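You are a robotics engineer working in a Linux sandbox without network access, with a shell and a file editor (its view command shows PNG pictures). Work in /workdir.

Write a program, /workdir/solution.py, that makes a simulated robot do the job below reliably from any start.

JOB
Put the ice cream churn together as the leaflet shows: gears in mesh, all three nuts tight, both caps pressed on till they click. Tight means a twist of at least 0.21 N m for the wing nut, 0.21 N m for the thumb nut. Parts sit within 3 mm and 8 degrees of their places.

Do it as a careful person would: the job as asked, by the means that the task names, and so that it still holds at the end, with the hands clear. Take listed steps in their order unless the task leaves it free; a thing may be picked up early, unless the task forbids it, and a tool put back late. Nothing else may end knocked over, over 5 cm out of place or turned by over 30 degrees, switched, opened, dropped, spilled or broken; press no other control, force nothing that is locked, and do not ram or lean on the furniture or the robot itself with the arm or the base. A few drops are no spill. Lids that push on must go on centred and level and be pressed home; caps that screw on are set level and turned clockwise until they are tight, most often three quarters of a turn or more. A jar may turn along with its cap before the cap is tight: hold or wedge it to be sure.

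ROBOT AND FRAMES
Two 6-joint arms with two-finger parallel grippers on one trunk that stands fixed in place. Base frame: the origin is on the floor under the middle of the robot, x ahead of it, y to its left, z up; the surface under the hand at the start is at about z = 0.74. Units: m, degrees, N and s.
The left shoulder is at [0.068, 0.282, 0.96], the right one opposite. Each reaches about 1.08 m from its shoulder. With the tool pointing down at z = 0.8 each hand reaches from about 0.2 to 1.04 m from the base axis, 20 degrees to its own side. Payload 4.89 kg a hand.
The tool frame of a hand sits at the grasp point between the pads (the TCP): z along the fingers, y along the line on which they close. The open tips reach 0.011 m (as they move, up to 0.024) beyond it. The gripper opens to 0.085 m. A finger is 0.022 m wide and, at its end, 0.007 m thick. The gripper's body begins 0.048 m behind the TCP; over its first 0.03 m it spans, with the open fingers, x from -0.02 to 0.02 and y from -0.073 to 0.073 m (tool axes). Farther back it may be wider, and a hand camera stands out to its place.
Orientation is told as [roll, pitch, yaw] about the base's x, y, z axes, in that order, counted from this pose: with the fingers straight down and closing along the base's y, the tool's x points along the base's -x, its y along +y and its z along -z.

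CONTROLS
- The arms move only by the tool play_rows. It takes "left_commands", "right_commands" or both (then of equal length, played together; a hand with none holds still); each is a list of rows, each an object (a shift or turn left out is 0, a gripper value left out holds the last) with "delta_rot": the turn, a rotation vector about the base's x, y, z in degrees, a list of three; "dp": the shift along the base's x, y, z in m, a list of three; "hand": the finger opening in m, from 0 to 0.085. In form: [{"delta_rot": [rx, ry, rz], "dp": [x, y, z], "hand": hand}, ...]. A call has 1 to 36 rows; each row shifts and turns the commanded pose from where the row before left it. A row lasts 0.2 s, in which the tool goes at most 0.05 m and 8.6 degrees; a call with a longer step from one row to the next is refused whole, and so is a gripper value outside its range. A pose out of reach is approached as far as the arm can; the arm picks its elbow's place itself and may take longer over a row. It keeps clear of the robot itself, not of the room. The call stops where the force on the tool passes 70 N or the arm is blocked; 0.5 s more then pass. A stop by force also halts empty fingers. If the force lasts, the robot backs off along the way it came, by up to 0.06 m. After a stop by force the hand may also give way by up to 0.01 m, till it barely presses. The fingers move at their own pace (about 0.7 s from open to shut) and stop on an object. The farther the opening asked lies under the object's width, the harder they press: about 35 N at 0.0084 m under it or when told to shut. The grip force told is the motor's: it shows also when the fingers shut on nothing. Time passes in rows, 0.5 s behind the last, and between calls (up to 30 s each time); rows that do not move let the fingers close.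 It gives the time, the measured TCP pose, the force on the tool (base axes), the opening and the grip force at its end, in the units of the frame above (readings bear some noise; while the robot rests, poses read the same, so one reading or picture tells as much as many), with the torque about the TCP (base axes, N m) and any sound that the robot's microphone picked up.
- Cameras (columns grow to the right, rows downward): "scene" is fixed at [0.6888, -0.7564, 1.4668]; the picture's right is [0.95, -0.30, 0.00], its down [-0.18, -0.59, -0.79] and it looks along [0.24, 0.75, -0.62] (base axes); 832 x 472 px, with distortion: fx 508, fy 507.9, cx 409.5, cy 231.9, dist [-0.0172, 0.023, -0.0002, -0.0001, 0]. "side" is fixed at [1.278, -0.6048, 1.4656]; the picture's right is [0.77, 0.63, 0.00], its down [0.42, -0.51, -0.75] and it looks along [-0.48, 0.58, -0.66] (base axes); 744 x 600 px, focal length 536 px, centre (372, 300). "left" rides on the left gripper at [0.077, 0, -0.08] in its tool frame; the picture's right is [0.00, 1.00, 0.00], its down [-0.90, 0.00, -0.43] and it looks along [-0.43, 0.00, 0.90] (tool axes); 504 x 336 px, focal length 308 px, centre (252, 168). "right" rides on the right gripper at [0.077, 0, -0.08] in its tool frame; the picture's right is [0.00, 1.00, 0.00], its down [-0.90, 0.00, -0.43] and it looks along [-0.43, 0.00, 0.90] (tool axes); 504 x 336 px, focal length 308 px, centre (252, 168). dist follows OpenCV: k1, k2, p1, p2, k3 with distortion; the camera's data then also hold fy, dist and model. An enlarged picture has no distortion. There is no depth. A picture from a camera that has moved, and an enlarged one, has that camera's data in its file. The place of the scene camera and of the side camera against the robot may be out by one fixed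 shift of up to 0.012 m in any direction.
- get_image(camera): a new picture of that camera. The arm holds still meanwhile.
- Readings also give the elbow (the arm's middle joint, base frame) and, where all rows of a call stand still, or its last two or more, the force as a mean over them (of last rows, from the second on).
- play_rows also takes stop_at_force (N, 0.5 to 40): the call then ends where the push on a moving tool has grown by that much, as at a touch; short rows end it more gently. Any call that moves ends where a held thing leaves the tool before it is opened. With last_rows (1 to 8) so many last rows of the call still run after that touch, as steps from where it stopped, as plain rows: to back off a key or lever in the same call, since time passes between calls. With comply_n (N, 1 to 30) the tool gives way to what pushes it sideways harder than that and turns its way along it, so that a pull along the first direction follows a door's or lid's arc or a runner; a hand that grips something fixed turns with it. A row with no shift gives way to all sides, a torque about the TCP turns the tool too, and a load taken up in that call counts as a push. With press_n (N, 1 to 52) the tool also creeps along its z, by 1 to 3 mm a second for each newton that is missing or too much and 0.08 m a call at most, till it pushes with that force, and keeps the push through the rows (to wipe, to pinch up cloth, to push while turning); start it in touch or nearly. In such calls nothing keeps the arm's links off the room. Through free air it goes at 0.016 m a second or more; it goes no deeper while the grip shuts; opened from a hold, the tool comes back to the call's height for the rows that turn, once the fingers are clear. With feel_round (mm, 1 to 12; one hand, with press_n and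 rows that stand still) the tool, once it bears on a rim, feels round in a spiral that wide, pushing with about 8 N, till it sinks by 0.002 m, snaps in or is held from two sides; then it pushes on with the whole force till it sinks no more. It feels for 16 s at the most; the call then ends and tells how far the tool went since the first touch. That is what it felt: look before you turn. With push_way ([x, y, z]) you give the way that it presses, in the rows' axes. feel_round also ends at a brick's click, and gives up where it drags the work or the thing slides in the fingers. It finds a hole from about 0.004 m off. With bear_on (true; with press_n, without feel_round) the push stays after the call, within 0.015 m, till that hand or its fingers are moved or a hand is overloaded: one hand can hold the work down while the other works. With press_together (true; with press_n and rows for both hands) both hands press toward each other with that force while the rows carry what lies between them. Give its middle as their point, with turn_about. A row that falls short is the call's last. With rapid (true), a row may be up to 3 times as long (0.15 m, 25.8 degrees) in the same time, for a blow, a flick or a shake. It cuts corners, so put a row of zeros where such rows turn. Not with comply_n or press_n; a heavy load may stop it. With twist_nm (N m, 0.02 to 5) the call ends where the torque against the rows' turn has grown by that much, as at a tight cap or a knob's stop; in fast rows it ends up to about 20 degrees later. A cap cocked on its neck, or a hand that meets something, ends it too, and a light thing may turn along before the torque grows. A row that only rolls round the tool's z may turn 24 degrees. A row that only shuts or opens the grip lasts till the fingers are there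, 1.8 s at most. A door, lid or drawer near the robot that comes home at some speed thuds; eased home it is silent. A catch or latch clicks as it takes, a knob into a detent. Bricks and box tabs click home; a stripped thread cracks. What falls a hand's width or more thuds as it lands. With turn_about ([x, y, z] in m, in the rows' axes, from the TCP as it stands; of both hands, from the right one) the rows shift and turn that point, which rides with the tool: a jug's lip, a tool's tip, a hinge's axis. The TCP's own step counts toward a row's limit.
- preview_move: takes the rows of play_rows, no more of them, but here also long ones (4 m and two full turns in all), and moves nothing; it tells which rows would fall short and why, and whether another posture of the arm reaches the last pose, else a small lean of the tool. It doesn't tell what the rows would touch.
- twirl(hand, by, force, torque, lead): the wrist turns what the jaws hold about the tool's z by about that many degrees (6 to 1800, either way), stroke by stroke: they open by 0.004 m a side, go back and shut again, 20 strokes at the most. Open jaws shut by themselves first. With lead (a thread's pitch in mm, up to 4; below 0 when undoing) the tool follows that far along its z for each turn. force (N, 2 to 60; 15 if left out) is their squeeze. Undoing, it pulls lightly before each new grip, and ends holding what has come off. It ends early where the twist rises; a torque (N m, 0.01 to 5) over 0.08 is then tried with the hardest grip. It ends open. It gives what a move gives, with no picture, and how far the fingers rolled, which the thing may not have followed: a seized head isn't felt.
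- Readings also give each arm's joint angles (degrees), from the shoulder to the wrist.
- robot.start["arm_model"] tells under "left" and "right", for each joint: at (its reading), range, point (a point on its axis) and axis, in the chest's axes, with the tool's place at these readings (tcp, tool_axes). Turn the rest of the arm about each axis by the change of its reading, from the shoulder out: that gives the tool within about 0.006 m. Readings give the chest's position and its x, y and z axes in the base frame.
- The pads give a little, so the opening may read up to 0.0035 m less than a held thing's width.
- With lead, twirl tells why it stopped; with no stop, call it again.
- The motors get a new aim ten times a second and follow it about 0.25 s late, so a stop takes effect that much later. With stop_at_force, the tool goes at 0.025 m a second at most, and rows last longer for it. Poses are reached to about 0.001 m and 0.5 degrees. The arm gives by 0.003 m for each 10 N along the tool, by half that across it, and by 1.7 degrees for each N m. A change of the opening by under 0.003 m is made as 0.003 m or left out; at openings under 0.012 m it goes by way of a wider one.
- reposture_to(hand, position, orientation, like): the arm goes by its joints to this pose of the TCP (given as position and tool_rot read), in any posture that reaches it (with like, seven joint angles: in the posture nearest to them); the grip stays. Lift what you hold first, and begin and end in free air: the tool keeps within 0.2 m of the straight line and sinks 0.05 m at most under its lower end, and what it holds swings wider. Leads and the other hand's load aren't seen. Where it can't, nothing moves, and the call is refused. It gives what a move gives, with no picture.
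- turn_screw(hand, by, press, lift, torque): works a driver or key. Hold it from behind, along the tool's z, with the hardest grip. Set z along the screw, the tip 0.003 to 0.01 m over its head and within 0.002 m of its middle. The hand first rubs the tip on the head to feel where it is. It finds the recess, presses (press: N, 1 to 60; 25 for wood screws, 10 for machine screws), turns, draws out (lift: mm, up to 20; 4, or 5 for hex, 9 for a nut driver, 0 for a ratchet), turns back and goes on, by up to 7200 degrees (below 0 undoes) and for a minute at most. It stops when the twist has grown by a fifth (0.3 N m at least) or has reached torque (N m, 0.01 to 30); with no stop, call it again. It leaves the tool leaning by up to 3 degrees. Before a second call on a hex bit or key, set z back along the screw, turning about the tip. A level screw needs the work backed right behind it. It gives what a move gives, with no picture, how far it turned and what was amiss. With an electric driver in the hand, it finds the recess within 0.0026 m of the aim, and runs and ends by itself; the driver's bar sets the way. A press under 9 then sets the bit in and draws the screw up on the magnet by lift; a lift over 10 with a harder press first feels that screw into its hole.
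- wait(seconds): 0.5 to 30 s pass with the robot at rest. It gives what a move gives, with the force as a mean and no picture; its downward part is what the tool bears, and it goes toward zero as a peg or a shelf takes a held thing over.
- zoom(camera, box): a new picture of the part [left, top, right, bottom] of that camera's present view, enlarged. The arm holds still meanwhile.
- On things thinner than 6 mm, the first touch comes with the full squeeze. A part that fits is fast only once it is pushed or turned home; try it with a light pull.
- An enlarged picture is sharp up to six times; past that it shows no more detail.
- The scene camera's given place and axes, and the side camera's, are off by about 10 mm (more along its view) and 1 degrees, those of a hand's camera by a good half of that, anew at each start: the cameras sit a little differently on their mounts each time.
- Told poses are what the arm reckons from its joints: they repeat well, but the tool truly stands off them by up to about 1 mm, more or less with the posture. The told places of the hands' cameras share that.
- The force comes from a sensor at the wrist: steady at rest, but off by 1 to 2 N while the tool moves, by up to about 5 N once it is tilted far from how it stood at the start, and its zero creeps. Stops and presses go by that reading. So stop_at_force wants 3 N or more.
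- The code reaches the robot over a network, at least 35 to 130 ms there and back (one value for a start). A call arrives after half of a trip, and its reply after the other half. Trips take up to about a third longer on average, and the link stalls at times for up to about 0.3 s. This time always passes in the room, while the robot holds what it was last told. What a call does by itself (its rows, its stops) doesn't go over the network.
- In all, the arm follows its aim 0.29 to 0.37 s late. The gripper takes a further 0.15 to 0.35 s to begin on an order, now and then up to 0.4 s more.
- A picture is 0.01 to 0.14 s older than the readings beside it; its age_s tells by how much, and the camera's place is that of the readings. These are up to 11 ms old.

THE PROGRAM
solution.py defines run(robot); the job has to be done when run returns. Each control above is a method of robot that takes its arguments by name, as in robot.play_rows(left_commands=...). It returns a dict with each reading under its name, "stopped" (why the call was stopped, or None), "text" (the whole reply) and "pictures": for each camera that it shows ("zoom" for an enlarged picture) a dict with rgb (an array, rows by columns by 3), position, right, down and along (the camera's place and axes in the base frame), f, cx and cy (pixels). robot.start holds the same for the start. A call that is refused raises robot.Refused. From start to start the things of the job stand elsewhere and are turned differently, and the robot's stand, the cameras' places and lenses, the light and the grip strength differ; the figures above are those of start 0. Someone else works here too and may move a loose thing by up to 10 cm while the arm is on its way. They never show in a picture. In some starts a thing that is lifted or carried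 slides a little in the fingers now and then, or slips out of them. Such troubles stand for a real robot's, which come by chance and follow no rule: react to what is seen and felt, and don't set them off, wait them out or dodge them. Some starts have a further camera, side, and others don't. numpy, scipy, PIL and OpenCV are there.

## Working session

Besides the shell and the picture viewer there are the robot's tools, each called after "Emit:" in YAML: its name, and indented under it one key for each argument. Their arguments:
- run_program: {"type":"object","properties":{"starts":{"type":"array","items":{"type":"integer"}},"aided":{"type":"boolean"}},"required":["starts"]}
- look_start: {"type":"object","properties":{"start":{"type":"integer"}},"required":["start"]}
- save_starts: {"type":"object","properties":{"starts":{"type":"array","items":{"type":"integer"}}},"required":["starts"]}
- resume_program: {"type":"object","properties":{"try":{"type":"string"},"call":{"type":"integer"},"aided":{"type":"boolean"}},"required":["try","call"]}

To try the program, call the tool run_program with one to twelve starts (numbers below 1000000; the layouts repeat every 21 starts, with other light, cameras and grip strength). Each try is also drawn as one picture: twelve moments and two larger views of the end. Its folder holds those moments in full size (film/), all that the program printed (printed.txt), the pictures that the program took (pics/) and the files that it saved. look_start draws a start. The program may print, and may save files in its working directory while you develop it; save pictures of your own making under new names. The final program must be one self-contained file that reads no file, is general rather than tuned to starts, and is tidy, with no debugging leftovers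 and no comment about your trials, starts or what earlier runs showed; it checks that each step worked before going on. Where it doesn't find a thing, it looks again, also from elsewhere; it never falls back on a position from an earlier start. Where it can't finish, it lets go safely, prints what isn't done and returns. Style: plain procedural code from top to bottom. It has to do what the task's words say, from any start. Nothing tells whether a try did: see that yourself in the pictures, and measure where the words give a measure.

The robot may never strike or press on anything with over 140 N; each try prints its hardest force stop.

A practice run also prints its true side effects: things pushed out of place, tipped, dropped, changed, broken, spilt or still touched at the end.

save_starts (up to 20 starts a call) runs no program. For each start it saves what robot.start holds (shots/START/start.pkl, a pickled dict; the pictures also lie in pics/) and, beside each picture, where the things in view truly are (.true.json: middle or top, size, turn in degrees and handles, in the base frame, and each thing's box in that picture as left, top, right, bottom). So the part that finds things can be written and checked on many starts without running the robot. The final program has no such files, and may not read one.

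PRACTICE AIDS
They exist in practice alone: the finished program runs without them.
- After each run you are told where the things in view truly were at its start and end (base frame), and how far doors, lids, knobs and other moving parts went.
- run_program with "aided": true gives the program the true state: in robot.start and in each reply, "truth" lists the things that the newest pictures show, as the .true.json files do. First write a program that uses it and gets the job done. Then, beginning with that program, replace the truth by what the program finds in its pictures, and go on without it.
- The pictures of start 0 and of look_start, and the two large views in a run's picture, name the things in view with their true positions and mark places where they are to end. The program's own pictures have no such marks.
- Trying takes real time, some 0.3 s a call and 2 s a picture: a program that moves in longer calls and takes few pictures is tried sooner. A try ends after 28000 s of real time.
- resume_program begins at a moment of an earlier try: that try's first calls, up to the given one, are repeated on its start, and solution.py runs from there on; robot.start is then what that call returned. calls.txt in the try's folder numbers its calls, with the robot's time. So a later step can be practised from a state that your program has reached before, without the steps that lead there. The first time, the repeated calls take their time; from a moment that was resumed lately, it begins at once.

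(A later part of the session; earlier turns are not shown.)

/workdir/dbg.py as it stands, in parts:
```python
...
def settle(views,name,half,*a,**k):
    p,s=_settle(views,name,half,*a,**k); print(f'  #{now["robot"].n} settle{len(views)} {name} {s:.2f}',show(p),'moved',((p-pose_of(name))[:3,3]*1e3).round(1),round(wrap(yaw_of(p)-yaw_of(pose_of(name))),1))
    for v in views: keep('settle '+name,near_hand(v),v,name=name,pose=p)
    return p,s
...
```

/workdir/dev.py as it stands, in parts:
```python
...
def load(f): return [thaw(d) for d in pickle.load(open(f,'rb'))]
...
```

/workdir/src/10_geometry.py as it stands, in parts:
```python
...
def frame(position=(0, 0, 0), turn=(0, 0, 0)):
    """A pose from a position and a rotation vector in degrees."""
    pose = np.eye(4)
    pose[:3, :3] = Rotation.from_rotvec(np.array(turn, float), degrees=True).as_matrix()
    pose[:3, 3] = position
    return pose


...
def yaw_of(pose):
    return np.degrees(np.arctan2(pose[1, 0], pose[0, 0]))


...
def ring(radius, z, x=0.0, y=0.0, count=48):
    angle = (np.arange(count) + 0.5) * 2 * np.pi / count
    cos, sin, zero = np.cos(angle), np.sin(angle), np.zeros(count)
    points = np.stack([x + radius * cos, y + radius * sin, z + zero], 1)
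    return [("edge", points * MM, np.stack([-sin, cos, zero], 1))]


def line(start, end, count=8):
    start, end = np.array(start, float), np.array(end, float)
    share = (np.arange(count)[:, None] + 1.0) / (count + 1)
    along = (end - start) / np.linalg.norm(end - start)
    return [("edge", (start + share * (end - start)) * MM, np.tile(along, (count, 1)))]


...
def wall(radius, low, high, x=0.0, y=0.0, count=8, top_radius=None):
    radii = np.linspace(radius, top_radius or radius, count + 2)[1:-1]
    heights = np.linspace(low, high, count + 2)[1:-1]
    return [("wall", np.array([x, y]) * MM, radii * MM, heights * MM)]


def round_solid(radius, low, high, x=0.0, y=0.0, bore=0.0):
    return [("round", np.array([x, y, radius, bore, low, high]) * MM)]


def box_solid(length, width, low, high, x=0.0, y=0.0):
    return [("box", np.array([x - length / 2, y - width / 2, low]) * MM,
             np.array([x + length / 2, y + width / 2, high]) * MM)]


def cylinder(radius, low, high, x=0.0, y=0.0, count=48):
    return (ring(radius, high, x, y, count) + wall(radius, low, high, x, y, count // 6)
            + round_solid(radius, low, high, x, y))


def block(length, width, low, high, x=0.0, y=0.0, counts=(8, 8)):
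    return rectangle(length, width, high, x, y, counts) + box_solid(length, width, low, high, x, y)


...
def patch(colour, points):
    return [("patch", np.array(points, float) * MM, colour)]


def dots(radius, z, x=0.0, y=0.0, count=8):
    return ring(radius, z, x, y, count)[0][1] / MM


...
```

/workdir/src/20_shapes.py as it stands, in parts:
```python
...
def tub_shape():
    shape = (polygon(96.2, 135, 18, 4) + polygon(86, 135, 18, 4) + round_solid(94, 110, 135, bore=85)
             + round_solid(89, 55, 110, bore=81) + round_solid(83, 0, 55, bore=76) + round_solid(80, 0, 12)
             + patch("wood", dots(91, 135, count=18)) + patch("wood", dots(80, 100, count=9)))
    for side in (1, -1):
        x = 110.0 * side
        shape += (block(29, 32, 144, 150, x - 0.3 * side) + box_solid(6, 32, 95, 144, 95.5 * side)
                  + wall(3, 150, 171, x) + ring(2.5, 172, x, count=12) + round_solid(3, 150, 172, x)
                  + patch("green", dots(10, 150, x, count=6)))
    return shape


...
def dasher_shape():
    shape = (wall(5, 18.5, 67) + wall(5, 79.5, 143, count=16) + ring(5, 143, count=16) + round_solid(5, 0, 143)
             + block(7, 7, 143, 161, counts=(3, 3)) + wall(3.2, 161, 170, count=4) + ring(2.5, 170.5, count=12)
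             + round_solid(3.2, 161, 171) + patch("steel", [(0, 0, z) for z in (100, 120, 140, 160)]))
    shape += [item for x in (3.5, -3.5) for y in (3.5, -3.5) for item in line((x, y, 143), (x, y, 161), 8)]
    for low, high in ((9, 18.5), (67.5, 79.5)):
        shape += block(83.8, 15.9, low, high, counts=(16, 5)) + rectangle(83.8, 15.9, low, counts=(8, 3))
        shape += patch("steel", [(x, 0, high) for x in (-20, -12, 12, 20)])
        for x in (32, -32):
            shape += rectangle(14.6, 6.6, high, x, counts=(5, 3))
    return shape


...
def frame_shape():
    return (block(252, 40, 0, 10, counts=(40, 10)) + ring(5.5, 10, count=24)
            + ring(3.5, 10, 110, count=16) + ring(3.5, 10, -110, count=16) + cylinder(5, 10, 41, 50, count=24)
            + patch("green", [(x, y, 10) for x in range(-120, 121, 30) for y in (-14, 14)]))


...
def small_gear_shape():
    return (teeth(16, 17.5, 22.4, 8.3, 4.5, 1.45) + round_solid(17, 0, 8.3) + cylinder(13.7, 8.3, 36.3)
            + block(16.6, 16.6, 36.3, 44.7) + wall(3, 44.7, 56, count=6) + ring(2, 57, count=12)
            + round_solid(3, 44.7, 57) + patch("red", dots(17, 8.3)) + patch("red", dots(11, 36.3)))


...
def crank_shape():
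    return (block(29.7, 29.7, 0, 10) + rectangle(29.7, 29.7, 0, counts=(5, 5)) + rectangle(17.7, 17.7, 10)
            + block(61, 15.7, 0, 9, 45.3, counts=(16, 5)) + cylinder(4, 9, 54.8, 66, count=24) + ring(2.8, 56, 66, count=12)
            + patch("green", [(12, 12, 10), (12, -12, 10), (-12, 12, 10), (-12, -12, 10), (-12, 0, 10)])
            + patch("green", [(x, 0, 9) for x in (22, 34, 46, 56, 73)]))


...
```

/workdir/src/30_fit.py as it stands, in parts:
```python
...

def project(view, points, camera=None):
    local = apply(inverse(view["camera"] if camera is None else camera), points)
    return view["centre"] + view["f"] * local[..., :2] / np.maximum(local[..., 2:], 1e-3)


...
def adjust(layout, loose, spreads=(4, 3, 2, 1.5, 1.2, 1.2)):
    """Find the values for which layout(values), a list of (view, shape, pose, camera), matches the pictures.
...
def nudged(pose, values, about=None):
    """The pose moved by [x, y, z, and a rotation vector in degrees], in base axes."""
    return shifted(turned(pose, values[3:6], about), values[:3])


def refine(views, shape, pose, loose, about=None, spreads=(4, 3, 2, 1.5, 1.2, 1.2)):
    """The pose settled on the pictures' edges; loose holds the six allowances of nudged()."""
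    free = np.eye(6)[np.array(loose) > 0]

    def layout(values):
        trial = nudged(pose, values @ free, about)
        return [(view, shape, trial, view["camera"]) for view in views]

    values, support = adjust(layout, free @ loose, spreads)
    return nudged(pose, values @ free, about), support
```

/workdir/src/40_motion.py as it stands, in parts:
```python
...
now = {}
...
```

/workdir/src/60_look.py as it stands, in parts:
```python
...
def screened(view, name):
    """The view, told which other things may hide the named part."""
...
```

```bash
cd /workdir; cat src/70_handle.py src/80_steps.py
```

```text
# ---------------------------------------------------------------- taking hold of parts

# kind: its grips, as (offset of the grip from the part's axis, height of the grip's middle, lowest height of the finger
# tips, width, room for the open fingers (all mm), turns of the hand against the part)
ALL_ROUND = tuple(range(0, 360, 15))
GRIPS = {
    "can": [((0, side * 46.5), 109, 98, 4, 16, ALL_ROUND) for side in (1, -1)],
    "dasher": [((0, 0), 126, 112, 10, 24, ALL_ROUND)],
    "slat": [((x, 0), 83, 74, 6, 12, (0, 180)) for x in (0, 3, -3)],
    "lid": [((0, 0), 18, 11.5, 27.6, 16, ALL_ROUND)],
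    "frame": [((0, 0), 6, 2, 40, 18, (0, 180))],
    "wing nut": [((0, 0), 6, 2.5, 16, 14, (0, 180))],
    "large gear": [((0, 0), 15, 10.5, 22, 16, (0, 90, 180, 270))],
    "small gear": [((0, 0), 28, 19, 27.4, 14, ALL_ROUND)],
    "crank": [((0, 0), 6, 2, 29.7, 14, (0, 180))],
    "shaft cap": [((0, 0), 8, 3, 17.8, 14, ALL_ROUND)],
    "grip cap": [((0, 0), 8, 3, 17.8, 14, ALL_ROUND)],
    "thumb nut": [((0, 0), 10, 3.5, 26.4, 14, ALL_ROUND)],
    "grip": [((0, 0), 27, 18, 23.7, 14, ALL_ROUND)],
}
TILTS = (0, 8, 16, 24, 32, 40, 48)


def grasps(name, tilt):
    """The ways to hold a part with the tool tilted about its closing line: (tool in the part's frame, opening)."""
    ways = []
    for (x, y), middle, lowest, width, room, turns in GRIPS[kind_of(name)]:
        beyond = (middle - lowest - 11 * abs(np.sin(np.radians(tilt)))) / np.cos(np.radians(tilt))
        back = frame((0, 0, beyond * MM - tip_reach(width * MM)))
        for turn in turns:
            place = apply(upright(0, 0, 0, turn * (turns is ALL_ROUND)), (x * MM, y * MM, middle * MM))
            ways.append((tool_pose(place, turn, tilt) @ back, (width + room) * MM))
    return ways


def width_of(name):
    return GRIPS[kind_of(name)][0][3] * MM


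def station_cost(hand, tool, opening, cloud, rise, memory):
    """How awkward it is for the hand to be at a pose and to rise from it; infinite if it can't."""
    key = tuple(np.round(tool[:3].ravel(), 4))
    if key not in memory:
        memory[key] = np.inf
        if reachable(hand, tool) and reachable(hand, shifted(tool, rise * UP)):
            room = min(hand_room(hand, shifted(tool, share * rise * UP), opening, cloud) for share in (0, 0.4, 1))
            if room > 0.0005:
                memory[key] = max(0.0, 1 - room / 0.012) ** 2 * 3 + (stretch(hand, tool)[1] / 150) ** 2 / 2
    return memory[key]


def plan_grasp(hand, name, goals, depth, places):
    """The least awkward way to take the part, lift it straight up, and lower it by depth to one of the goals.

    Returns (cost, tool in the part's frame, opening, goal); the cost is infinite if there is no way."""
    cloud, memory, best = cloud_of(places), {}, (np.inf, None, None, None)
    for size in TILTS:
        for tilt in {size, -size} if size / 12 < best[0] else ():
            for grasp, opening in grasps(name, tilt):
                cost = size / 12 + station_cost(hand, pose_of(name) @ grasp, opening, cloud, 0.025, memory)
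                for goal in goals if cost < best[0] else ():
                    total = cost + station_cost(hand, goal @ grasp, width_of(name) + 0.01, cloud, depth, memory)
                    if total < best[0]:
                        best = (total, grasp, opening, goal)
    return best


def equivalents(name, pose):
    """The poses in which the part looks the same."""
    return [pose @ upright(0, 0, 0, turn) for turn in range(0, 360, KINDS[kind_of(name)][1] or 15)]


def take(hand, name, goals, depth):
    """Pick a part up so that it can be lowered by depth to one of the goals. Returns that goal."""
    if not confirm(look_round(hand, name, (-70, 70)), name, 0.008):
        raise Trouble("the " + name + " is not where it was")
    cost, grasp, opening, goal = plan_grasp(hand, name, goals, depth, scenery(name))
    if np.isinf(cost):
        raise Trouble("there is no room to take the " + name)
    height = body_of(name)[:, 2].max() + 0.04
    travel(hand, raised(hand, pose_of(name) @ grasp, height), opening)
    if not confirm([close_up(hand, name)], name, 0.004, height=0.0):
        raise Trouble("the " + name + " is not where it was")
    tool = pose_of(name) @ grasp
    move(hand, raised(hand, tool, height))
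    if go(hand, tool, stop_at_force=8):
        raise Trouble("the hand met something at the " + name)
    trim(hand, tool)
    if abs(set_jaws(hand, 0.0) - width_of(name)) > 0.003:
        raise Trouble("the hand missed the " + name)
    view, (shape, symmetry) = close_up(hand, name), KINDS[kind_of(name)]
    pose, _ = refine([view], shape, pose_of(name), (0.001, 0.001, 0, 0, 0, 2 * bool(symmetry)), spreads=(8, 6, 4, 3, 2, 1.5, 1.2))
    now["held"][hand] = (name, inverse(now["tool"][hand]) @ pose)
    now["bias"][hand] = slide(hand, view)
    move(hand, shifted(now["aim"][hand], 0.025 * UP), step=0.01)
    return goal


def slid(hand, values):
    """The held part's place in the tool's frame after it slid along the pads and turned between them."""
    pads = (0, 0, tip_reach(now["opening"][hand]) - 0.006)
    return nudged(now["held"][hand][1], values, pads)


def slide(hand, view, start=(0, 0, 0, 0, 0, 0)):
    """The values for slid() that the view shows, and the share of the outline that was found."""
    shape, tool = shape_of(now["held"][hand][0]), now["tool"][hand]
    values, support = adjust(lambda values: [(view, shape, tool @ slid(hand, values + start), view["camera"])],
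                             (0.0015, 0.0003, 0.0015, 0.2, 1.5, 0.3), (6, 4, 3, 2, 1.5, 1.2))
    return values + start, support


def regard(hand):
    """Look whether the held part has slid in the fingers, and note how it sits now."""
    name = now["held"][hand][0]
    if now["opening"][hand] < width_of(name) - 0.003:
        raise Trouble("the " + name + " has slipped out")
    view = close_up(hand, name)
    bias, clear = now["bias"][hand]
    values, support = slide(hand, view, bias)
    if support < 0.6 * clear:
        raise Trouble("the " + name + " has slid in the fingers")


def tool_for(hand, pose):
    """The tool's pose that puts the held part at the pose."""
    return pose @ inverse(now["held"][hand][1])


def lower(hand, goal, depth):
    """Bring the held part over the goal and lower it there, feeling round if it comes down on something too soon."""
    name, height = now["held"][hand][0], depth + 0.004
    travel(hand, tool_for(hand, shifted(goal, height * UP)))
    regard(hand)
    offsets = [np.zeros(3)] + [radius * heading(angle) for radius in (0.0008, 0.0016) for angle in range(0, 360, 60)]
    for offset in offsets:
        above = tool_for(hand, shifted(goal, offset + height * UP))
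        move(hand, above)
        trim(hand, above)
        go(hand, tool_for(hand, shifted(goal, offset - 0.003 * UP)), stop_at_force=4)
        left = pose_of(name)[2, 3] - goal[2, 3]
        if left < 0.002:
            return
        height = min(left + 0.003, depth + 0.004)
        move(hand, shifted(now["aim"][hand], (height - left) * UP))
    raise Trouble("the " + name + " does not go in")


def let_go(hand):
    """Open the fingers and take them up, clear of the part."""
    name = now["held"][hand][0]
    pose = pose_of(name)
    now["parts"][name] = upright(*pose[:3, 3], yaw_of(pose))
    del now["held"][hand]
    set_jaws(hand, max(now["opening"][hand], width_of(name) + 0.01))
    move(hand, raised(hand, now["aim"][hand], body_of(name)[:, 2].max() + 0.04))


# ---------------------------------------------------------------- making room, and drawing the tub within reach

SITE = (0.72, 0.01)
TUB_WALL_SLANT = 5.6


def nearer_hand(name):
    return max(free_hands(), key=lambda hand: SIDE[hand] * pose_of(name)[1, 3])


def site_pose():
    return upright(*SITE, pose_of("tub")[2, 3], -90)


def free_places(hand, name):
    """Places on the bare bench with room all round and off the tub's way, nearest first."""
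    here, places, found = pose_of(name), scenery(name), []
    for x in np.arange(0.66, 0.92, 0.025):
        for y in SIDE[hand] * np.arange(0.15, 0.56, 0.025):
            for yaw in (0, 90) if SIZES[kind_of(name)] > 0.08 else (yaw_of(here),):
                pose = upright(x, y, now["table"][hand], yaw)
                floor = body_of(name, pose) * (1, 1, 0) + pose[2, 3] * UP
                if (floor[:, 0].min() > BENCH[0][0] + 0.015 and np.abs(floor[:, 1]).max() < BENCH[1][1]
                        and segment_distance(floor, pose_of("tub")[:3, 3], site_pose()[:3, 3]).min() > 0.19):
                    bare, seen = colour_hits(now["views"], "pale", floor).sum(0)
                    room = part_room(name, pose, places)
                    found.append((gap(pose[:3, 3], here[:3, 3]) + 20 * (0.05 - room) + 1 - bare / (seen + 1), pose))
    return [pose for _, pose in sorted(found, key=lambda entry: entry[0])]


def set_aside(name):
    hand = nearer_hand(name) if name != "frame" else "right"
    goal = take(hand, name, equivalents(name, free_places(hand, name)[0]), 0.02)
    lower(hand, goal, 0.008)
    let_go(hand)


def in_the_way(name):
    """Whether a part lies on the tub's way to the site, or could hardly be taken once the churn stands there."""
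    start, site = pose_of("tub"), site_pose()
    way = [nudged(start, share * np.append((site - start)[:3, 3], turn_between(start, site))) for share in np.linspace(0, 1, 12)]
    if min(part_room(name, pose_of(name), {"tub": pose}) for pose in way[1:]) < 0.012:
        return True
    places = dict(scenery(name), tub=site, frame=site @ frame((0, 0, 0.15)))
    return (name != "frame" and gap(pose_of(name)[:3, 3], SITE) < 0.22
            and plan_grasp(nearer_hand(name), name, [pose_of(name)], 0.02, places)[0] > 3)


def draw_tub():
    """Slide the tub by its near wall to the site, where both hands can work straight above it."""
    hand = "left"
    if not confirm(look_round(hand, "tub", (0,)), "tub", 0.008):
        raise Trouble("the tub is not where it was")
    grasp = frame((0, -0.0888, 0.124), (TUB_WALL_SLANT, 0, 0)) @ tool_pose((0, 0, 0.006))
    tool = pose_of("tub") @ grasp
    above = shifted(tool, -0.05 * tool[:3, 2])
    travel(hand, above, 0.04)
    if not confirm([close_up(hand, "tub")], "tub", 0.004, 0.3, height=0.0):
        raise Trouble("the tub is not where it was")
    if go(hand, tool, stop_at_force=8) or abs(set_jaws(hand, 0.0) - 0.011) > 0.004:
        raise Trouble("the hand missed the tub's wall")
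    stopped = go(hand, site_pose() @ grasp, step=0.01, angle=2, stop_at_force=15)
    put_in_place("tub", now["tool"][hand] @ inverse(grasp))
    set_jaws(hand, 0.04)
    move(hand, shifted(now["aim"][hand], -0.05 * now["aim"][hand][:3, 2]))
    if stopped or not confirm(look_round(hand, "tub", (-70, 70)), "tub", 0.012):
        raise Trouble("the tub did not follow")


def make_room():
    if gap(pose_of("tub")[:3, 3], SITE) > 0.02:
        for name in LOOSE[1:]:
            if name in GRIPS or kind_of(name) in GRIPS:
                if name not in now["fitted"] and in_the_way(name):
                    set_aside(name)
        draw_tub()


# ---------------------------------------------------------------- fitting the parts

# part: what it sits on, its place there, how far above that it rests until it is screwed or pressed home, how far it is
# lowered into place, and the features (x, y, z, radius) of what it sits on to aim by (all mm); in the leaflet's order
STUDS = ((110, 0, 167, 13), (-110, 0, 167, 13))
SEATS = {
    "can": ("tub", (0, 0, 12.5), 0, 130, ()),
    "dasher": ("can", (0, 0, 4.5), 0, 125, ()),
    "slat 1": ("dasher", (32, 0, 12.5), 0, 68, ()),
    "slat 2": ("dasher", (-32, 0, 12.5), 0, 68, ()),
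    "lid": ("dasher", (0, 0, 108), 0, 64, ((0, 0, 160, 20),)),
    "frame": ("tub", (0, 0, 150), 0, 39, STUDS),
    "wing nut 1": ("tub", (-110, 0, 160), 6.5, 6, STUDS[1:]),
    "wing nut 2": ("tub", (110, 0, 160), 6.5, 6, STUDS[:1]),
    "large gear": ("dasher", (0, 0, 143), 0, 29, ((0, 0, 158, 20),)),
    "small gear": ("frame", (50, 0, 10), 0, 32, ((50, 0, 30, 20),)),
    "shaft cap": ("dasher", (0, 0, 161), 2, 9, ((0, 0, 166, 13),)),
    "crank": ("small gear", (0, 0, 36.3), 0, 21, ((0, 0, 46, 22),)),
    "thumb nut": ("small gear", (0, 0, 46.3), 5.5, 6, ((0, 0, 52, 13),)),
    "grip": ("crank", (66, 0, 9), 0, 48, ((66, 0, 45, 18),)),
    "grip cap": ("crank", (66, 0, 46), 2, 9, ((66, 0, 52, 13),)),
}
THREAD_PITCH = 0.001
TIGHT = 0.36
PRESS = 48


def seat_of(name):
    """Where a part is to end, by the known pose of what it sits on."""
    base, place = SEATS[name][:2]
    yaw, churn = yaw_of(pose_of(base)), yaw_of(pose_of("tub"))
    if name == "dasher":
        yaw = churn
    elif name == "small gear":
        yaw = churn + 11.25 - 1.5 * wrap(yaw_of(pose_of("large gear")) - churn, 15)
    elif name == "crank":
        yaw = churn - 78.75 + wrap(yaw - churn + 78.75, 90)
    return upright(*apply(pose_of(base), np.array(place) * MM), yaw)


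def aim_at_seat(hand, name):
    base, _, _, _, features = SEATS[name]
    if not confirm(look_round(hand, base, (-100, 0, 100), features), base, 0.004, 0.3):
        raise Trouble("the " + base + " is not where it was")
    return seat_of(name)


def bring(hand, name):
    """Take a part and set it on its seat. Returns the seat, turned as the part now is."""
    seat, (_, _, rests, depth, _) = aim_at_seat(hand, name), SEATS[name]
    goals = equivalents(name, shifted(seat, rests * MM * UP))
    if "nut" in name:
        goals = [turned(goals[0], (0, 0, yaw)) for yaw in ALL_ROUND]
    goal = take(hand, name, goals, depth * MM)
    if "nut" in name:
        goal = turned(goal, (0, 0, stretch(hand, tool_for(hand, goal))[1] + 140))
    lower(hand, goal, depth * MM)
    return shifted(goal, -rests * MM * UP)


def check_seated(hand, name, seat):
    now["parts"][name] = seat
    pose, support = settle(look_round(hand, name, (-100, 0, 100)), name, 0.003, np.arange(5) * 0.003, 0.002, 2.0)
    if support < 0.35 or np.linalg.norm((pose - seat)[:3, 3]) > 0.003 or lean_of(pose) > 4:
        raise Trouble("the " + name + " does not sit in its place")
    now["parts"][name] = upright(*pose[:3, 3], yaw_of(pose))


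def tighten(hand, idle):
    """Turn the held nut on in small steps. Returns whether the twist rose to tight."""
    twists = []
    while len(twists) < 34 and (len(twists) < 3 or np.mean(twists[-3:]) < TIGHT):
        play(hand, [turned(now["aim"][hand], (0, 0, -1.5))] * 2)
        twists.append(now["torque"][hand][2] - idle)
    print('  twists',np.round(twists,2))
    return np.mean(twists[-3:]) >= TIGHT or np.mean(twists[-8:]) >= 0.8 * TIGHT


def screw_down(hand, name, seat):
    """Turn the held nut clockwise, half a turn with each new grip, until it is tight."""
    idle, sweep, pace = [now["torque"][hand][2]], 250, 8
    for _ in range(24):
        nut = now["aim"][hand] @ now["held"][hand][1]
        loose = max(0.0, nut[2, 3] - seat[2, 3])
        angles = np.linspace(0, sweep, sweep // min(pace, 15 if loose > 0.002 else 6) + 1)[1:]
        path = [nudged(nut, [0, 0, -min(loose, angle / 360 * THREAD_PITCH), 0, 0, -angle]) for angle in angles]
        if play(hand, [tool_for(hand, pose) for pose in path], twist_nm=0.22) and tighten(hand, np.mean(idle)):
            return
        nut = upright(*seat[:2, 3], path[-1][2, 3], lean_and_yaw(hand, now["aim"][hand])[1] + 180)
        set_jaws(hand, 0.042)
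        idle.append(now["torque"][hand][2])
        now["held"][hand] = (name, inverse(grasps(name, 0)[0][0]))
        move(hand, tool_for(hand, nut), angle=pace + 0.5)
        trim(hand, tool_for(hand, nut))
        if abs(set_jaws(hand, 0.0) - width_of(name)) > 0.003:
            raise Trouble("the " + name + " has come off")
        sweep, pace = 180, 20
    raise Trouble("the " + name + " does not get tight")


def press_home(hand, name, seat):
    top = apply(seat, (0, 0, 0.0139))
    touch(hand, top, 0.008)
    play(hand, [now["aim"][hand]] * 10, press_n=PRESS)
    move(hand, shifted(now["tool"][hand], 0.03 * UP), step=0.005)


def steady_crank(hand):
    """Pinch the crank's pin from the side, so that the crank stays level and does not turn."""
    tool = pose_of("crank") @ tool_pose((0.066, 0, 0.028), 180, 65) @ frame((0, 0, -0.012))
    before = shifted(tool, -0.05 * tool[:3, 2])
    move(hand, raised(hand, shifted(before, (-0.05, 0.15 * SIDE[hand], 0)), 1.05), before, opening=0.03)
    now["parts"]["gripper"] = tool
    if go(hand, tool, stop_at_force=6) or abs(set_jaws(hand, 0.0) - 0.008) > 0.003:
        raise Trouble("the hand missed the crank's pin")
    now["steadying"] = hand


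def release_crank():
    hand = now.pop("steadying")
    del now["parts"]["gripper"]
    set_jaws(hand, 0.03)
    before = shifted(now["aim"][hand], -0.06 * now["aim"][hand][:3, 2])
    move(hand, before, raised(hand, shifted(before, (-0.05, 0.15 * SIDE[hand], 0)), 1.05))
    park(hand)


def fit(name):
    hand = nearer_hand(name) if name not in ("thumb nut",) else OTHER[now["steadying"]]
    seat = bring(hand, name)
    if name == "crank":
        steady_crank(OTHER[hand])
    if "nut" in name:
        screw_down(hand, name, seat)
        seat = upright(*seat[:3, 3], yaw_of(pose_of(name)))
    let_go(hand)
    if "cap" in name:
        press_home(hand, name, seat)
    if name == "thumb nut":
        release_crank()
    check_seated(hand, name, seat)
    now["fitted"].append(name)


def get_bearings():
    survey()
    put_in_place("frame", spot("frame")[0][1])
    for hand in SIDE:
        calibrate(hand)
    take_stock()
```

```bash
cd /workdir; cat see.py; cat dev.py; cat m3.py | head -60; ls runs | tail -5; ls runs/028*; 
```

```text
# see.py run [tagprefix] [cols] [scale] [index slice]
from dev import *
run=sorted(glob.glob(f'runs/{sys.argv[1]}*'))[-1]; D=load(run+'/views.pkl'); pre=tuple(sys.argv[2].split(',')) if len(sys.argv)>2 else ('',)
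D=[d for d in D if d['tag'].startswith(pre)]
if len(sys.argv)>5: D=eval('D['+sys.argv[5]+']') if ':' in sys.argv[5] else [D[int(i)] for i in sys.argv[5].split(',')]
ims=[]; sc=float(sys.argv[4]) if len(sys.argv)>4 else 1
for d in D:
    it=[(shape_of(d['name']),d['pose'])] if 'pose' in d else []
    if it: d['screens']=[(shape_of(n),p) for n,p in d['parts'].items() if n!=d['name']]
    im=draw(d,it,sc); cv2.putText(im,f"{d['call']} {d['tag']}",(3,12),0,.45,(0,255,255)); ims.append(im)
sheet(ims,int(sys.argv[3]) if len(sys.argv)>3 else 3)
import glob,pickle,sys,time
for _f in sorted(glob.glob('src/*.py')):
    try: exec(open(_f).read())
    except FileNotFoundError: pass
np.set_printoptions(suppress=True,linewidth=160,precision=3)
def toolpose(d):
    T=np.eye(4); T[:3,:3]=Rotation.from_euler('xyz',d['rot'],degrees=True).as_matrix()@np.diag([-1.,1,-1]); T[:3,3]=d['pos']; return T
def draw(view,items,sc=1,camera=None):
    im=cv2.resize(view['rgb'][:,:,::-1].copy(),None,fx=sc,fy=sc,interpolation=cv2.INTER_CUBIC)
    for shape,pose in items:
        _,px,n,sh=visible_edges(view,shape,pose,camera)
        for p in px[sh]:
            cv2.circle(im,tuple((((p+.5)*sc-.5)*16).astype(int)),14,(255,0,255),-1,cv2.LINE_AA,4)
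    return im
def sheet(ims,cols,name='v/a.png'):
    h=max(i.shape[0] for i in ims); w=max(i.shape[1] for i in ims); rows=(len(ims)+cols-1)//cols
    M=np.zeros((rows*h,cols*w,3),np.uint8)
    for k,i in enumerate(ims):
        r,c=divmod(k,cols); M[r*h:r*h+i.shape[0],c*w:c*w+i.shape[1]]=i
    cv2.imwrite(name,M)

now['shoulder']={'left':np.array([.06,.42,.96]),'right':np.array([.06,-.42,.96])}
def thaw(d):
    v=dict(d); v['image']=cv2.GaussianBlur(np.log(v['rgb'].astype(np.float32)+40),(0,0),0.8)
    v['size']=v['rgb'].shape[1::-1]
    if 'fingers' not in v: v['fingers']=finger_mask(v,v['tool'],v['opening'])
    return v
def load(f): return [thaw(d) for d in pickle.load(open(f,'rb'))]
def measure(fn,dims,V,pose,loose=1.0,fixed=(),spreads=(7,5,4,3,2,1.5,1.2,1.2),pl=(.002,.002,.0003,1e-6,1e-6,2)):
    names=[k for k in dims if k not in fixed]; n=len(names)
    L=np.array([loose]*n+list(pl)+[.0002]*(2*len(V)))
    def lay(y):
        d=dict(dims); d.update({k:dims[k]+y[i] for i,k in enumerate(names)})
        sh=fn(**d); P=nudged(pose,y[n:n+6])
        return d,sh,[shifted(P,[y[n+6+2*i],y[n+7+2*i],0]) for i in range(len(V))],P
    y=np.zeros(len(L))
    for sp in spreads:
        d,sh,Ps,_=lay(y); A=[]
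        for v,P in zip(V,Ps):
            pts,px,nr,shown=visible_edges(v,sh,P); o,st=nearest_edges(v,px,nr,sp); A.append((shown,nr,px+o[:,None]*nr,st))
        def mis(y):
            d,sh,Ps,_=lay(y); out=[]
            for v,P,(shown,nr,px,st) in zip(V,Ps,A):
                pts,_=outline(sh,apply(inverse(P),v['camera'][:3,3])); out.append(((project(v,apply(P,pts))-px)*nr).sum(1)[shown])
            return np.concatenate(out)
        st=np.concatenate([a[3][a[0]] for a in A]); e=mis(y); J=np.column_stack([(mis(y+s*1e-3)-e)*1e3 for s in np.diag(L)])
        tr=st**2/(st**2+.03**2); s=np.zeros(len(L))
        for _ in range(5):
            w=tr/(1+((e+J@s)/(.5*sp))**2)/4
            s=-np.linalg.solve((J.T*w)@J+np.eye(len(L)),(J.T*w)@e+y/L)
        y=y+s*L
    d,sh,Ps,P=lay(y)
    print({k:round(float(v),2) for k,v in d.items()},'pose',(P[:3,3]*1e3).round(1),round(yaw_of(P),1),'sup',round(float(np.mean(tr*(abs(e+J@s)<1.2))),2))
    return d,sh,Ps,P
TN={'churn tub':'tub','cream can':'can','scraper slat':'slat','can lid':'lid','gear frame':'frame','crank arm':'crank','crank grip':'grip'}
def true_parts(things):
    out=[]
    for t in things:
        k=TN.get(t['name'],t['name']); c=np.array(t['centre']); P=upright(c[0],c[1],t['foot_top_z'][0],t['yaw'])
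        if k=='crank': P=P@frame((-.0305,0,0))
        out.append((k,P))
        if k=='dasher' and c[2]<0.842 and c[1]>0.2: out.append(('stand',P@frame((0,-.029,-.015))))
    return out
exec(open('dev.py').read())
D=load('runs/028_start0/views.pkl')
def pin(radius, low, high, chamfer, x=0.0):
    return (wall(radius, low, high - chamfer, x, count=10) + ring(radius, high - chamfer, x, count=20) + ring(radius - chamfer, high, x, count=24)
            + round_solid(radius, low, high - chamfer, x) + round_solid(radius - chamfer, low, high, x))
ims=[]
def job(call,tag,fn,dims,sl=slice(0,3),**k):
    V=[d for d in D if d['call']==call and d['tag']==tag][sl]
    for d in V: d['screens']=[(shape_of(n),p) for n,p in d['parts'].items() if n!=d['name']]
    d,sh,Ps,P=measure(fn,dims,V,V[0]['pose'],**k); print('   offs',[((p-P)[:2,3]*1e3).round(2) for p in Ps])
    ims.extend(draw(v,[(sh,p)],.8) for v,p in list(zip(V,Ps))[:3])
def vert(w,a,b): return [item for x in (w/2, -w/2) for y in (w/2, -w/2) for item in line((x, y, a), (x, y, b), 8)]
job(553,'settle dasher',lambda r,top,c,w,sq,sh: pin(r,sq,top,c)+block(w,w,sh,sq,counts=(4,4))+vert(w,sh,sq)+cylinder(5,100,sh,count=24),dict(r=3.2,top=171,c=1,w=6.8,sq=161,sh=143),fixed=('sh',),pl=(.002,.002,.001,1e-6,1e-6,4))
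job(292,'settle tub',lambda r,top,c,L,W,x0: pin(r,150,top,c,110)+block(L,W,144,150,x0),dict(r=3,top=172,c=1,L=29,W=32,x0=109.7),pl=(.002,.002,.001,1e-6,1e-6,1))
job(830,'settle crank',lambda r,top,c,w,h: pin(r,9,top,c,66)+block(61,w,0,h,45.3),dict(r=4,top=56,c=1.2,w=15.7,h=9),fixed=('h',),pl=(.002,.002,.001,1e-6,1e-6,1))
job(586,'settle frame',lambda r,top,c,w: pin(r,10,top,c,50)+block(252,w,0,10,counts=(80,10)),dict(r=5,top=42,c=1.2,w=40),pl=(.002,.002,.001,1e-6,1e-6,1))
job(661,'settle small gear',lambda r,top,c,w,h,R: pin(r,h,top,c)+block(w,w,36.3,h)+cylinder(R,8.3,36.3),dict(r=3,top=57,c=1,w=16.6,h=44.7,R=13.7),pl=(.002,.002,.001,1e-6,1e-6,3))
sheet(ims,3)
024_start0
025_start0
026_start0
027_start0
028_start0
calls.txt
film
film.png
pics
printed.txt
solution.py
state_can.pkl
state_crank.pkl
state_dasher.pkl
state_found.pkl
state_frame.pkl
state_grip.pkl
state_grip_cap.pkl
state_large_gear.pkl
state_lid.pkl
state_room.pkl
state_shaft_cap.pkl
state_slat_1.pkl
state_slat_2.pkl
state_small_gear.pkl
state_thumb_nut.pkl
state_wing_nut_1.pkl
state_wing_nut_2.pkl
views.pkl
```

```bash
cd /workdir; sed -n 690,830p runs/028_start0/calls.txt | cut -c1-110 | awk 'NR<60 || NR>95'; grep -n "CHECK" runs/028_start0/printed.txt; awk '/CHECK crank/,/CHECK thumb/' runs/028_start0/printed.txt | cut -c1-220
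```

```text
690 1278.8 s play_rows
691 1279.0 s zoom
692 1281.4 s play_rows
693 1281.5 s zoom
694 1285.8 s play_rows
695 1285.9 s zoom
696 1290.1 s play_rows
697 1290.2 s zoom
698 1293.2 s play_rows
699 1293.3 s zoom
700 1298.5 s play_rows
701 1298.6 s zoom
702 1310.7 s play_rows
703 1310.8 s zoom
704 1311.8 s play_rows
705 1313.5 s play_rows
706 1314.5 s play_rows
707 1315.4 s play_rows
708 1316.3 s play_rows
709 1317.8 s play_rows
710 1317.9 s zoom
711 1319.2 s play_rows
712 1327.1 s play_rows
713 1327.2 s zoom
714 1328.2 s play_rows
715 1329.1 s play_rows
716 1330.0 s play_rows
717 1330.9 s play_rows
718 1332.2 s play_rows
719 1333.1 s play_rows
720 1334.0 s play_rows
721 1334.9 s play_rows
722 1335.8 s play_rows
723 1336.8 s play_rows
724 1337.9 s play_rows
725 1338.8 s play_rows
726 1339.7 s play_rows
727 1340.6 s play_rows
728 1341.5 s play_rows
729 1342.4 s play_rows
730 1343.7 s play_rows
731 1351.8 s play_rows
732 1353.6 s play_rows
733 1359.2 s play_rows
734 1360.1 s play_rows
735 1361.0 s play_rows
736 1361.9 s play_rows
737 1363.2 s play_rows
738 1366.4 s play_rows
739 1367.7 s play_rows
740 1370.2 s play_rows
741 1371.1 s play_rows
742 1372.2 s play_rows
743 1373.1 s play_rows
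744 1375.2 s play_rows
745 1378.3 s play_rows
746 1379.7 s play_rows
747 1382.2 s play_rows
748 1383.1 s play_rows
785 1455.4 s play_rows
786 1456.4 s play_rows
787 1457.3 s play_rows
788 1458.2 s play_rows
789 1460.3 s play_rows
790 1467.1 s play_rows
791 1468.4 s play_rows
792 1470.9 s play_rows
793 1471.8 s play_rows
794 1472.7 s play_rows
795 1473.6 s play_rows
796 1475.1 s play_rows
797 1481.9 s play_rows
798 1483.2 s play_rows
799 1485.7 s play_rows
800 1487.2 s play_rows
801 1492.0 s play_rows
802 1493.2 s play_rows
803 1494.4 s play_rows
804 1495.5 s play_rows
805 1496.6 s play_rows
806 1497.7 s play_rows
807 1498.8 s play_rows
808 1499.9 s play_rows
809 1501.0 s play_rows
810 1502.1 s play_rows
811 1503.2 s play_rows
812 1504.3 s play_rows
813 1505.5 s play_rows
814 1506.6 s play_rows
815 1507.5 s play_rows
816 1509.0 s play_rows
817 1511.3 s play_rows
818 1514.2 s play_rows
819 1517.7 s play_rows
820 1517.8 s zoom
821 1521.6 s play_rows
822 1521.7 s zoom
823 1525.4 s play_rows
824 1525.5 s zoom
825 1527.3 s play_rows
826 1527.4 s zoom
827 1531.1 s play_rows
828 1531.2 s zoom
829 1535.0 s play_rows
830 1535.2 s zoom
20:CHECK found call 60 t 109.4 real 136
30:CHECK room call 96 t 210.9 real 222
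40:CHECK can call 128 t 267.2 real 261
50:CHECK dasher call 161 t 328.4 real 302
61:CHECK slat 1 call 199 t 393.9 real 352
71:CHECK slat 2 call 232 t 448.0 real 391
84:CHECK lid call 279 t 516.2 real 445
94:CHECK frame call 321 t 591.7 real 499
106:CHECK wing nut 1 call 427 t 803.2 real 707
118:CHECK wing nut 2 call 546 t 1026.8 real 957
128:CHECK large gear call 580 t 1087.8 real 999
138:CHECK small gear call 613 t 1146.8 real 1048
151:CHECK shaft cap call 655 t 1216.6 real 1111
161:CHECK crank call 691 t 1278.8 real 1260
175:CHECK thumb nut call 824 t 1525.4 real 2502
185:CHECK grip call 856 t 1580.8 real 2547
199:CHECK grip cap call 902 t 1651.5 real 2619
CHECK crank call 691 t 1278.8 real 1260
  #697 settle3 small gear 0.62 [717.9 -40.8 900.6] yaw 4.9 lean [0. 0.] moved [ 0.6 -0.   0.2] -0.2
  #701 settle2 thumb nut 0.51 [ 726.2 -157.3  740.3] yaw 0.0 lean [0. 0.] moved [-0.7 -0.1  0.2] 0.0
  #703 settle1 thumb nut 0.58 [ 727.  -157.4  740.3] yaw 0.0 lean [0. 0.] moved [ 0.9 -0.1  0. ] 0.0
  #710 slide thumb nut 0.56 [-0.41 -0.    0.8 ] [ 0.01 -0.41  0.  ] op 0.0268
  #713 slide thumb nut 0.62 [-0.78  0.27  0.49] [ 0.   -0.64  0.01] op 0.0268
  #718 play_ {'stop_at_force': 4} r 1332.2 [0.7124, -0.0397, 0.9846] [-0.2, 15.5, 162.7] F [-1.8, 0.3, -0.5] T [0.04, -0.27, 0.06] op 0.0268 34.8 the force
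  #724 play_ {'stop_at_force': 4} r 1337.9 [0.7136, -0.0404, 0.9857] [-0.1, 15.6, 163.2] F [-1.9, 0.2, -1.2] T [0.07, -0.26, 0.06] op 0.0268 34.6 the force
  #730 play_ {'stop_at_force': 4} r 1343.7 [0.7117, -0.0384, 0.9814] [0.4, 16.2, 163.4] F [-1.6, -0.4, -0.3] T [0.07, -0.32, 0.07] op 0.0268 35.1 the force
  lowered thumb nut [ 0.3 -0.8 -0. ] yaw 0.1 lean [0.5 0.4] tilt 16
  #801 play_ {'twist_nm': 0.22} r 1492.0 [0.7176, -0.0407, 0.974] [0.0, -0.3, -21.2] F [-1.0, 2.7, -0.6] T [-0.11, -0.22, -0.2] op 0.0265 34.4 the torque grew by the amount asked; the commanded pose is now the measured o
  twists [0.1  0.26 0.26 0.3  0.32 0.3  0.32 0.36 0.34 0.36 0.38 0.38]
  #824 settle3 thumb nut 0.62 [717.7 -41.  947. ] yaw -37.9 lean [ 0.1 -0.2] moved [-0.2 -0.3  0.1] -0.0
  fitted thumb nut [ 52.7  -1.8 207.2] yaw 51.3 lean [0. 0.]
CHECK thumb nut call 824 t 1525.4 real 2502
```

```bash
cd /workdir; cp -r src src_028; python3 - <<'EOF'
import re
p='src/10_geometry.py'; s=open(p).read()
s=s.replace('''def block(length''','''def pin(radius, low, high, chamfer, x=0.0):
    return (wall(radius, low, high - chamfer, x, count=10) + ring(radius, high - chamfer, x, count=20)
            + ring(radius - chamfer, high, x, count=24)
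            + round_solid(radius, low, high - chamfer, x) + round_solid(radius - chamfer, low, high, x))


def block(length''',1)
open(p,'w').write(s)
p='src/20_shapes.py'; s=open(p).read()
s=s.replace('''        shape += (block(29, 32, 144, 150, x - 0.3 * side) + box_solid(6, 32, 95, 144, 95.5 * side)
                  + wall(3, 150, 171, x) + ring(2.5, 172, x, count=12) + round_solid(3, 150, 172, x)
                  + patch("green", dots(10, 150, x, count=6)))''','''        shape += (block(29.3, 31.9, 144, 150, x - 0.7 * side) + box_solid(6, 32, 95, 144, 95.5 * side)
                  + pin(3.04, 150, 172.8, 1, x) + patch("green", dots(10, 150, x, count=6)))''')
s=s.replace('''             + block(7, 7, 143, 161, counts=(3, 3)) + wall(3.2, 161, 170, count=4) + ring(2.5, 170.5, count=12)
             + round_solid(3.2, 161, 171) + patch("steel", [(0, 0, z) for z in (100, 120, 140, 160)]))
    shape += [item for x in (3.5, -3.5) for y in (3.5, -3.5) for item in line((x, y, 143), (x, y, 161), 8)]''','''             + block(6.72, 6.72, 143, 160.6, counts=(4, 4)) + pin(3.24, 160.6, 171.3, 1)
             + patch("steel", [(0, 0, z) for z in (100, 120, 140, 160)]))
    shape += [item for x in (3.36, -3.36) for y in (3.36, -3.36) for item in line((x, y, 143), (x, y, 160.6), 8)]''')
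s=s.replace('''ring(3.5, 10, -110, count=16) + cylinder(5, 10, 41, 50, count=24)''','''ring(3.5, 10, -110, count=16) + pin(5.08, 10, 42.3, 1.05, 50)''')
s=s.replace('''            + block(16.6, 16.6, 36.3, 44.7) + wall(3, 44.7, 56, count=6) + ring(2, 57, count=12)
            + round_solid(3, 44.7, 57) + patch("red", dots(17, 8.3)) + patch("red", dots(11, 36.3)))''','''            + block(16.7, 16.7, 36.3, 44.6) + pin(3.08, 44.6, 57.1, 1)
            + patch("red", dots(17, 8.3)) + patch("red", dots(11, 36.3)))''')
s=s.replace('''block(61, 15.7, 0, 9, 45.3, counts=(16, 5)) + cylinder(4, 9, 54.8, 66, count=24) + ring(2.8, 56, 66, count=12)''','''block(61, 15.9, 0, 9, 45.3, counts=(16, 5)) + pin(4.03, 9, 56.1, 1.2, 66)''')
open(p,'w').write(s)
p='src/30_fit.py'; s=open(p).read()
old=s[s.index('def refine('):]
new='''def refine(views, shape, pose, loose, spreads=(6, 4, 3, 2, 1.5, 1.2, 1.2)):
    """The pose settled on the pictures' edges; loose holds the six allowances of nudged().

    Each camera may stand a little off its told place."""
    free = np.eye(6)[np.array(loose) > 0]

    def layout(values):
        trial = nudged(pose, values[:len(free)] @ free)
        sways = values[len(free):].reshape(-1, 2)
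        return [(view, shape, trial, view["camera"] @ frame((*sway, 0))) for view, sway in zip(views, sways)]

    values, support = adjust(layout, [*(free @ loose), *[CAMERA_SWAY] * 2 * len(views)], spreads)
    return nudged(pose, values[:len(free)] @ free), support
'''
s=s.replace(old,new)
s=s.replace('''def project(view''','''CAMERA_SWAY = 0.00025


def project(view''',1)
open(p,'w').write(s)
EOF
cat > t7.py <<'EOF'
# replay settle calls of a run with the present code
from dev import *
import itertools
run=sorted(glob.glob(f'runs/{sys.argv[1]}*'))[-1]; D=load(run+'/views.pkl')
for (call,tag),g in itertools.groupby(D,key=lambda d:(d['call'],d['tag'])):
    g=list(g)
    if not tag.startswith('settle') or len(g)<2: continue
    n=g[0]['name']; now['parts']=dict(g[0]['parts']); now['held']={}
    for v in g: screened(v,n)
    t=time.time(); p,s=settle(g,n,0.004)
    print(call,n,len(g),round(s,2),((p-g[0]['pose'])[:3,3]*1e3).round(2),'yaw',round(yaw_of(p),1),'was',round(yaw_of(g[0]['pose']),1),round(time.time()-t,1))
EOF
python3 t7.py 028
```

```text
64 frame 2 0.86 [ 0.02 -0.08  0.01] yaw -91.9 was -91.9 0.3
96 tub 2 0.89 [-0.11 -0.07  0.15] yaw -89.9 was -89.9 0.2
102 tub 3 0.85 [0.07 0.14 0.22] yaw -89.9 was -89.8 0.3
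106 can 2 0.91 [-0.24  0.01  0.76] yaw 0.0 was 0.0 0.1
128 can 3 0.95 [-0.09  0.17  0.52] yaw -29.8 was -29.8 0.2
134 can 3 0.94 [-0.03  0.04  0.54] yaw -29.8 was -29.8 0.2
138 dasher 2 0.91 [ 0.09 -0.67 -1.6 ] yaw -101.9 was -102.1 0.2
161 dasher 3 0.93 [-0.08  0.11 -0.31] yaw -89.7 was -89.7 0.3
167 dasher 3 0.93 [-0.02 -0.02  0.  ] yaw -89.7 was -89.7 0.3
171 slat 1 2 0.59 [ 0.05 -0.82 -1.19] yaw -102.4 was -102.4 0.1
199 slat 1 3 0.78 [-0.85  0.39 -0.1 ] yaw 90.5 was 90.4 0.2
205 dasher 3 0.93 [ 0.02 -0.03 -0.02] yaw -89.5 was -89.6 0.3
209 slat 2 2 0.63 [ 0.06  0.1  -0.  ] yaw -101.5 was -101.8 0.1
232 slat 2 3 0.85 [-0.42 -0.52  0.01] yaw 90.4 was 90.4 0.2
238 dasher 3 0.87 [ 0.18 -0.36 -0.4 ] yaw -88.5 was -87.7 0.5
242 lid 2 0.92 [0.01 0.04 0.05] yaw 0.0 was 0.0 0.1
279 lid 3 0.72 [-0.15  0.17 -0.43] yaw -27.7 was -27.7 0.2
292 tub 6 0.73 [-0.03 -0.02  0.23] yaw -89.9 was -89.9 3.0
296 frame 2 0.81 [-0.03  0.04  0.05] yaw 90.2 was 90.2 0.2
321 frame 3 0.76 [0.06 0.03 0.19] yaw -90.2 was -90.1 0.5
328 tub 3 0.57 [ 5.52 -0.08 -0.59] yaw -88.3 was -91.1 1.3
332 wing nut 1 2 0.76 [ 0.27  0.13 -0.01] yaw 75.9 was 75.9 0.2
427 wing nut 1 3 0.57 [ 0.03 -0.21 -0.19] yaw -87.3 was -87.1 0.4
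433 tub 3 0.56 [ 2.96 -0.21 -0.65] yaw -90.7 was -89.2 1.4
437 wing nut 2 2 0.84 [-0.13  0.02  0.21] yaw 105.7 was 106.6 0.2
546 wing nut 2 3 0.55 [ 0.02 -0.2  -0.03] yaw -108.0 was -108.4 0.4
553 dasher 3 0.84 [-0.04  0.07  0.23] yaw -85.0 was -84.4 0.5
557 large gear 2 0.94 [-0.02 -0.    0.07] yaw -0.8 was -0.8 0.2
580 large gear 3 0.88 [-0.03 -0.01  0.31] yaw 5.7 was 5.7 0.4
586 frame 3 0.84 [-0.15  0.05 -0.13] yaw -90.3 was -90.6 2.1
590 small gear 2 0.73 [ 0.06 -0.04 -0.09] yaw 1.1 was 1.2 0.2
613 small gear 3 0.78 [ 0.15 -0.03  0.13] yaw 5.2 was 5.4 0.3
619 dasher 3 0.87 [-0.17  0.22 -0.28] yaw -82.8 was -77.8 0.7
623 shaft cap 2 0.88 [-0.14  0.01  0.16] yaw 0.0 was 0.0 0.1
655 shaft cap 3 0.88 [-0.02 -0.07  0.14] yaw 27.2 was 27.2 0.2
661 small gear 3 0.74 [-0.01  0.02  0.03] yaw 5.1 was 5.1 0.5
665 crank 2 0.91 [ 0.04  0.01 -0.07] yaw -83.6 was -83.6 0.2
691 crank 3 0.85 [-0.09  0.01  0.07] yaw -175.3 was -175.0 0.6
697 small gear 3 0.7 [ 0.01  0.13 -0.29] yaw 4.7 was 4.9 0.6
701 thumb nut 2 0.6 [-0.06  0.09  0.33] yaw 0.0 was 0.0 0.1
824 thumb nut 3 0.68 [-0.02 -0.04 -0.14] yaw -37.9 was -37.9 0.2
830 crank 3 0.86 [-0.06  0.32  0.15] yaw -176.2 was -176.3 1.1
834 grip 2 0.78 [ 0.06  0.19 -0.32] yaw 0.0 was 0.0 0.1
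856 grip 3 0.65 [-0.42  0.17  0.1 ] yaw 18.7 was 18.7 0.2
862 crank 3 0.83 [ 0.11  0.51 -0.28] yaw -175.8 was -176.4 1.4
866 grip cap 2 0.9 [ 0.19  0.01 -0.18] yaw 0.0 was 0.0 0.1
902 grip cap 3 0.77 [-0.29 -0.08  0.18] yaw 18.6 was 18.6 0.2
```

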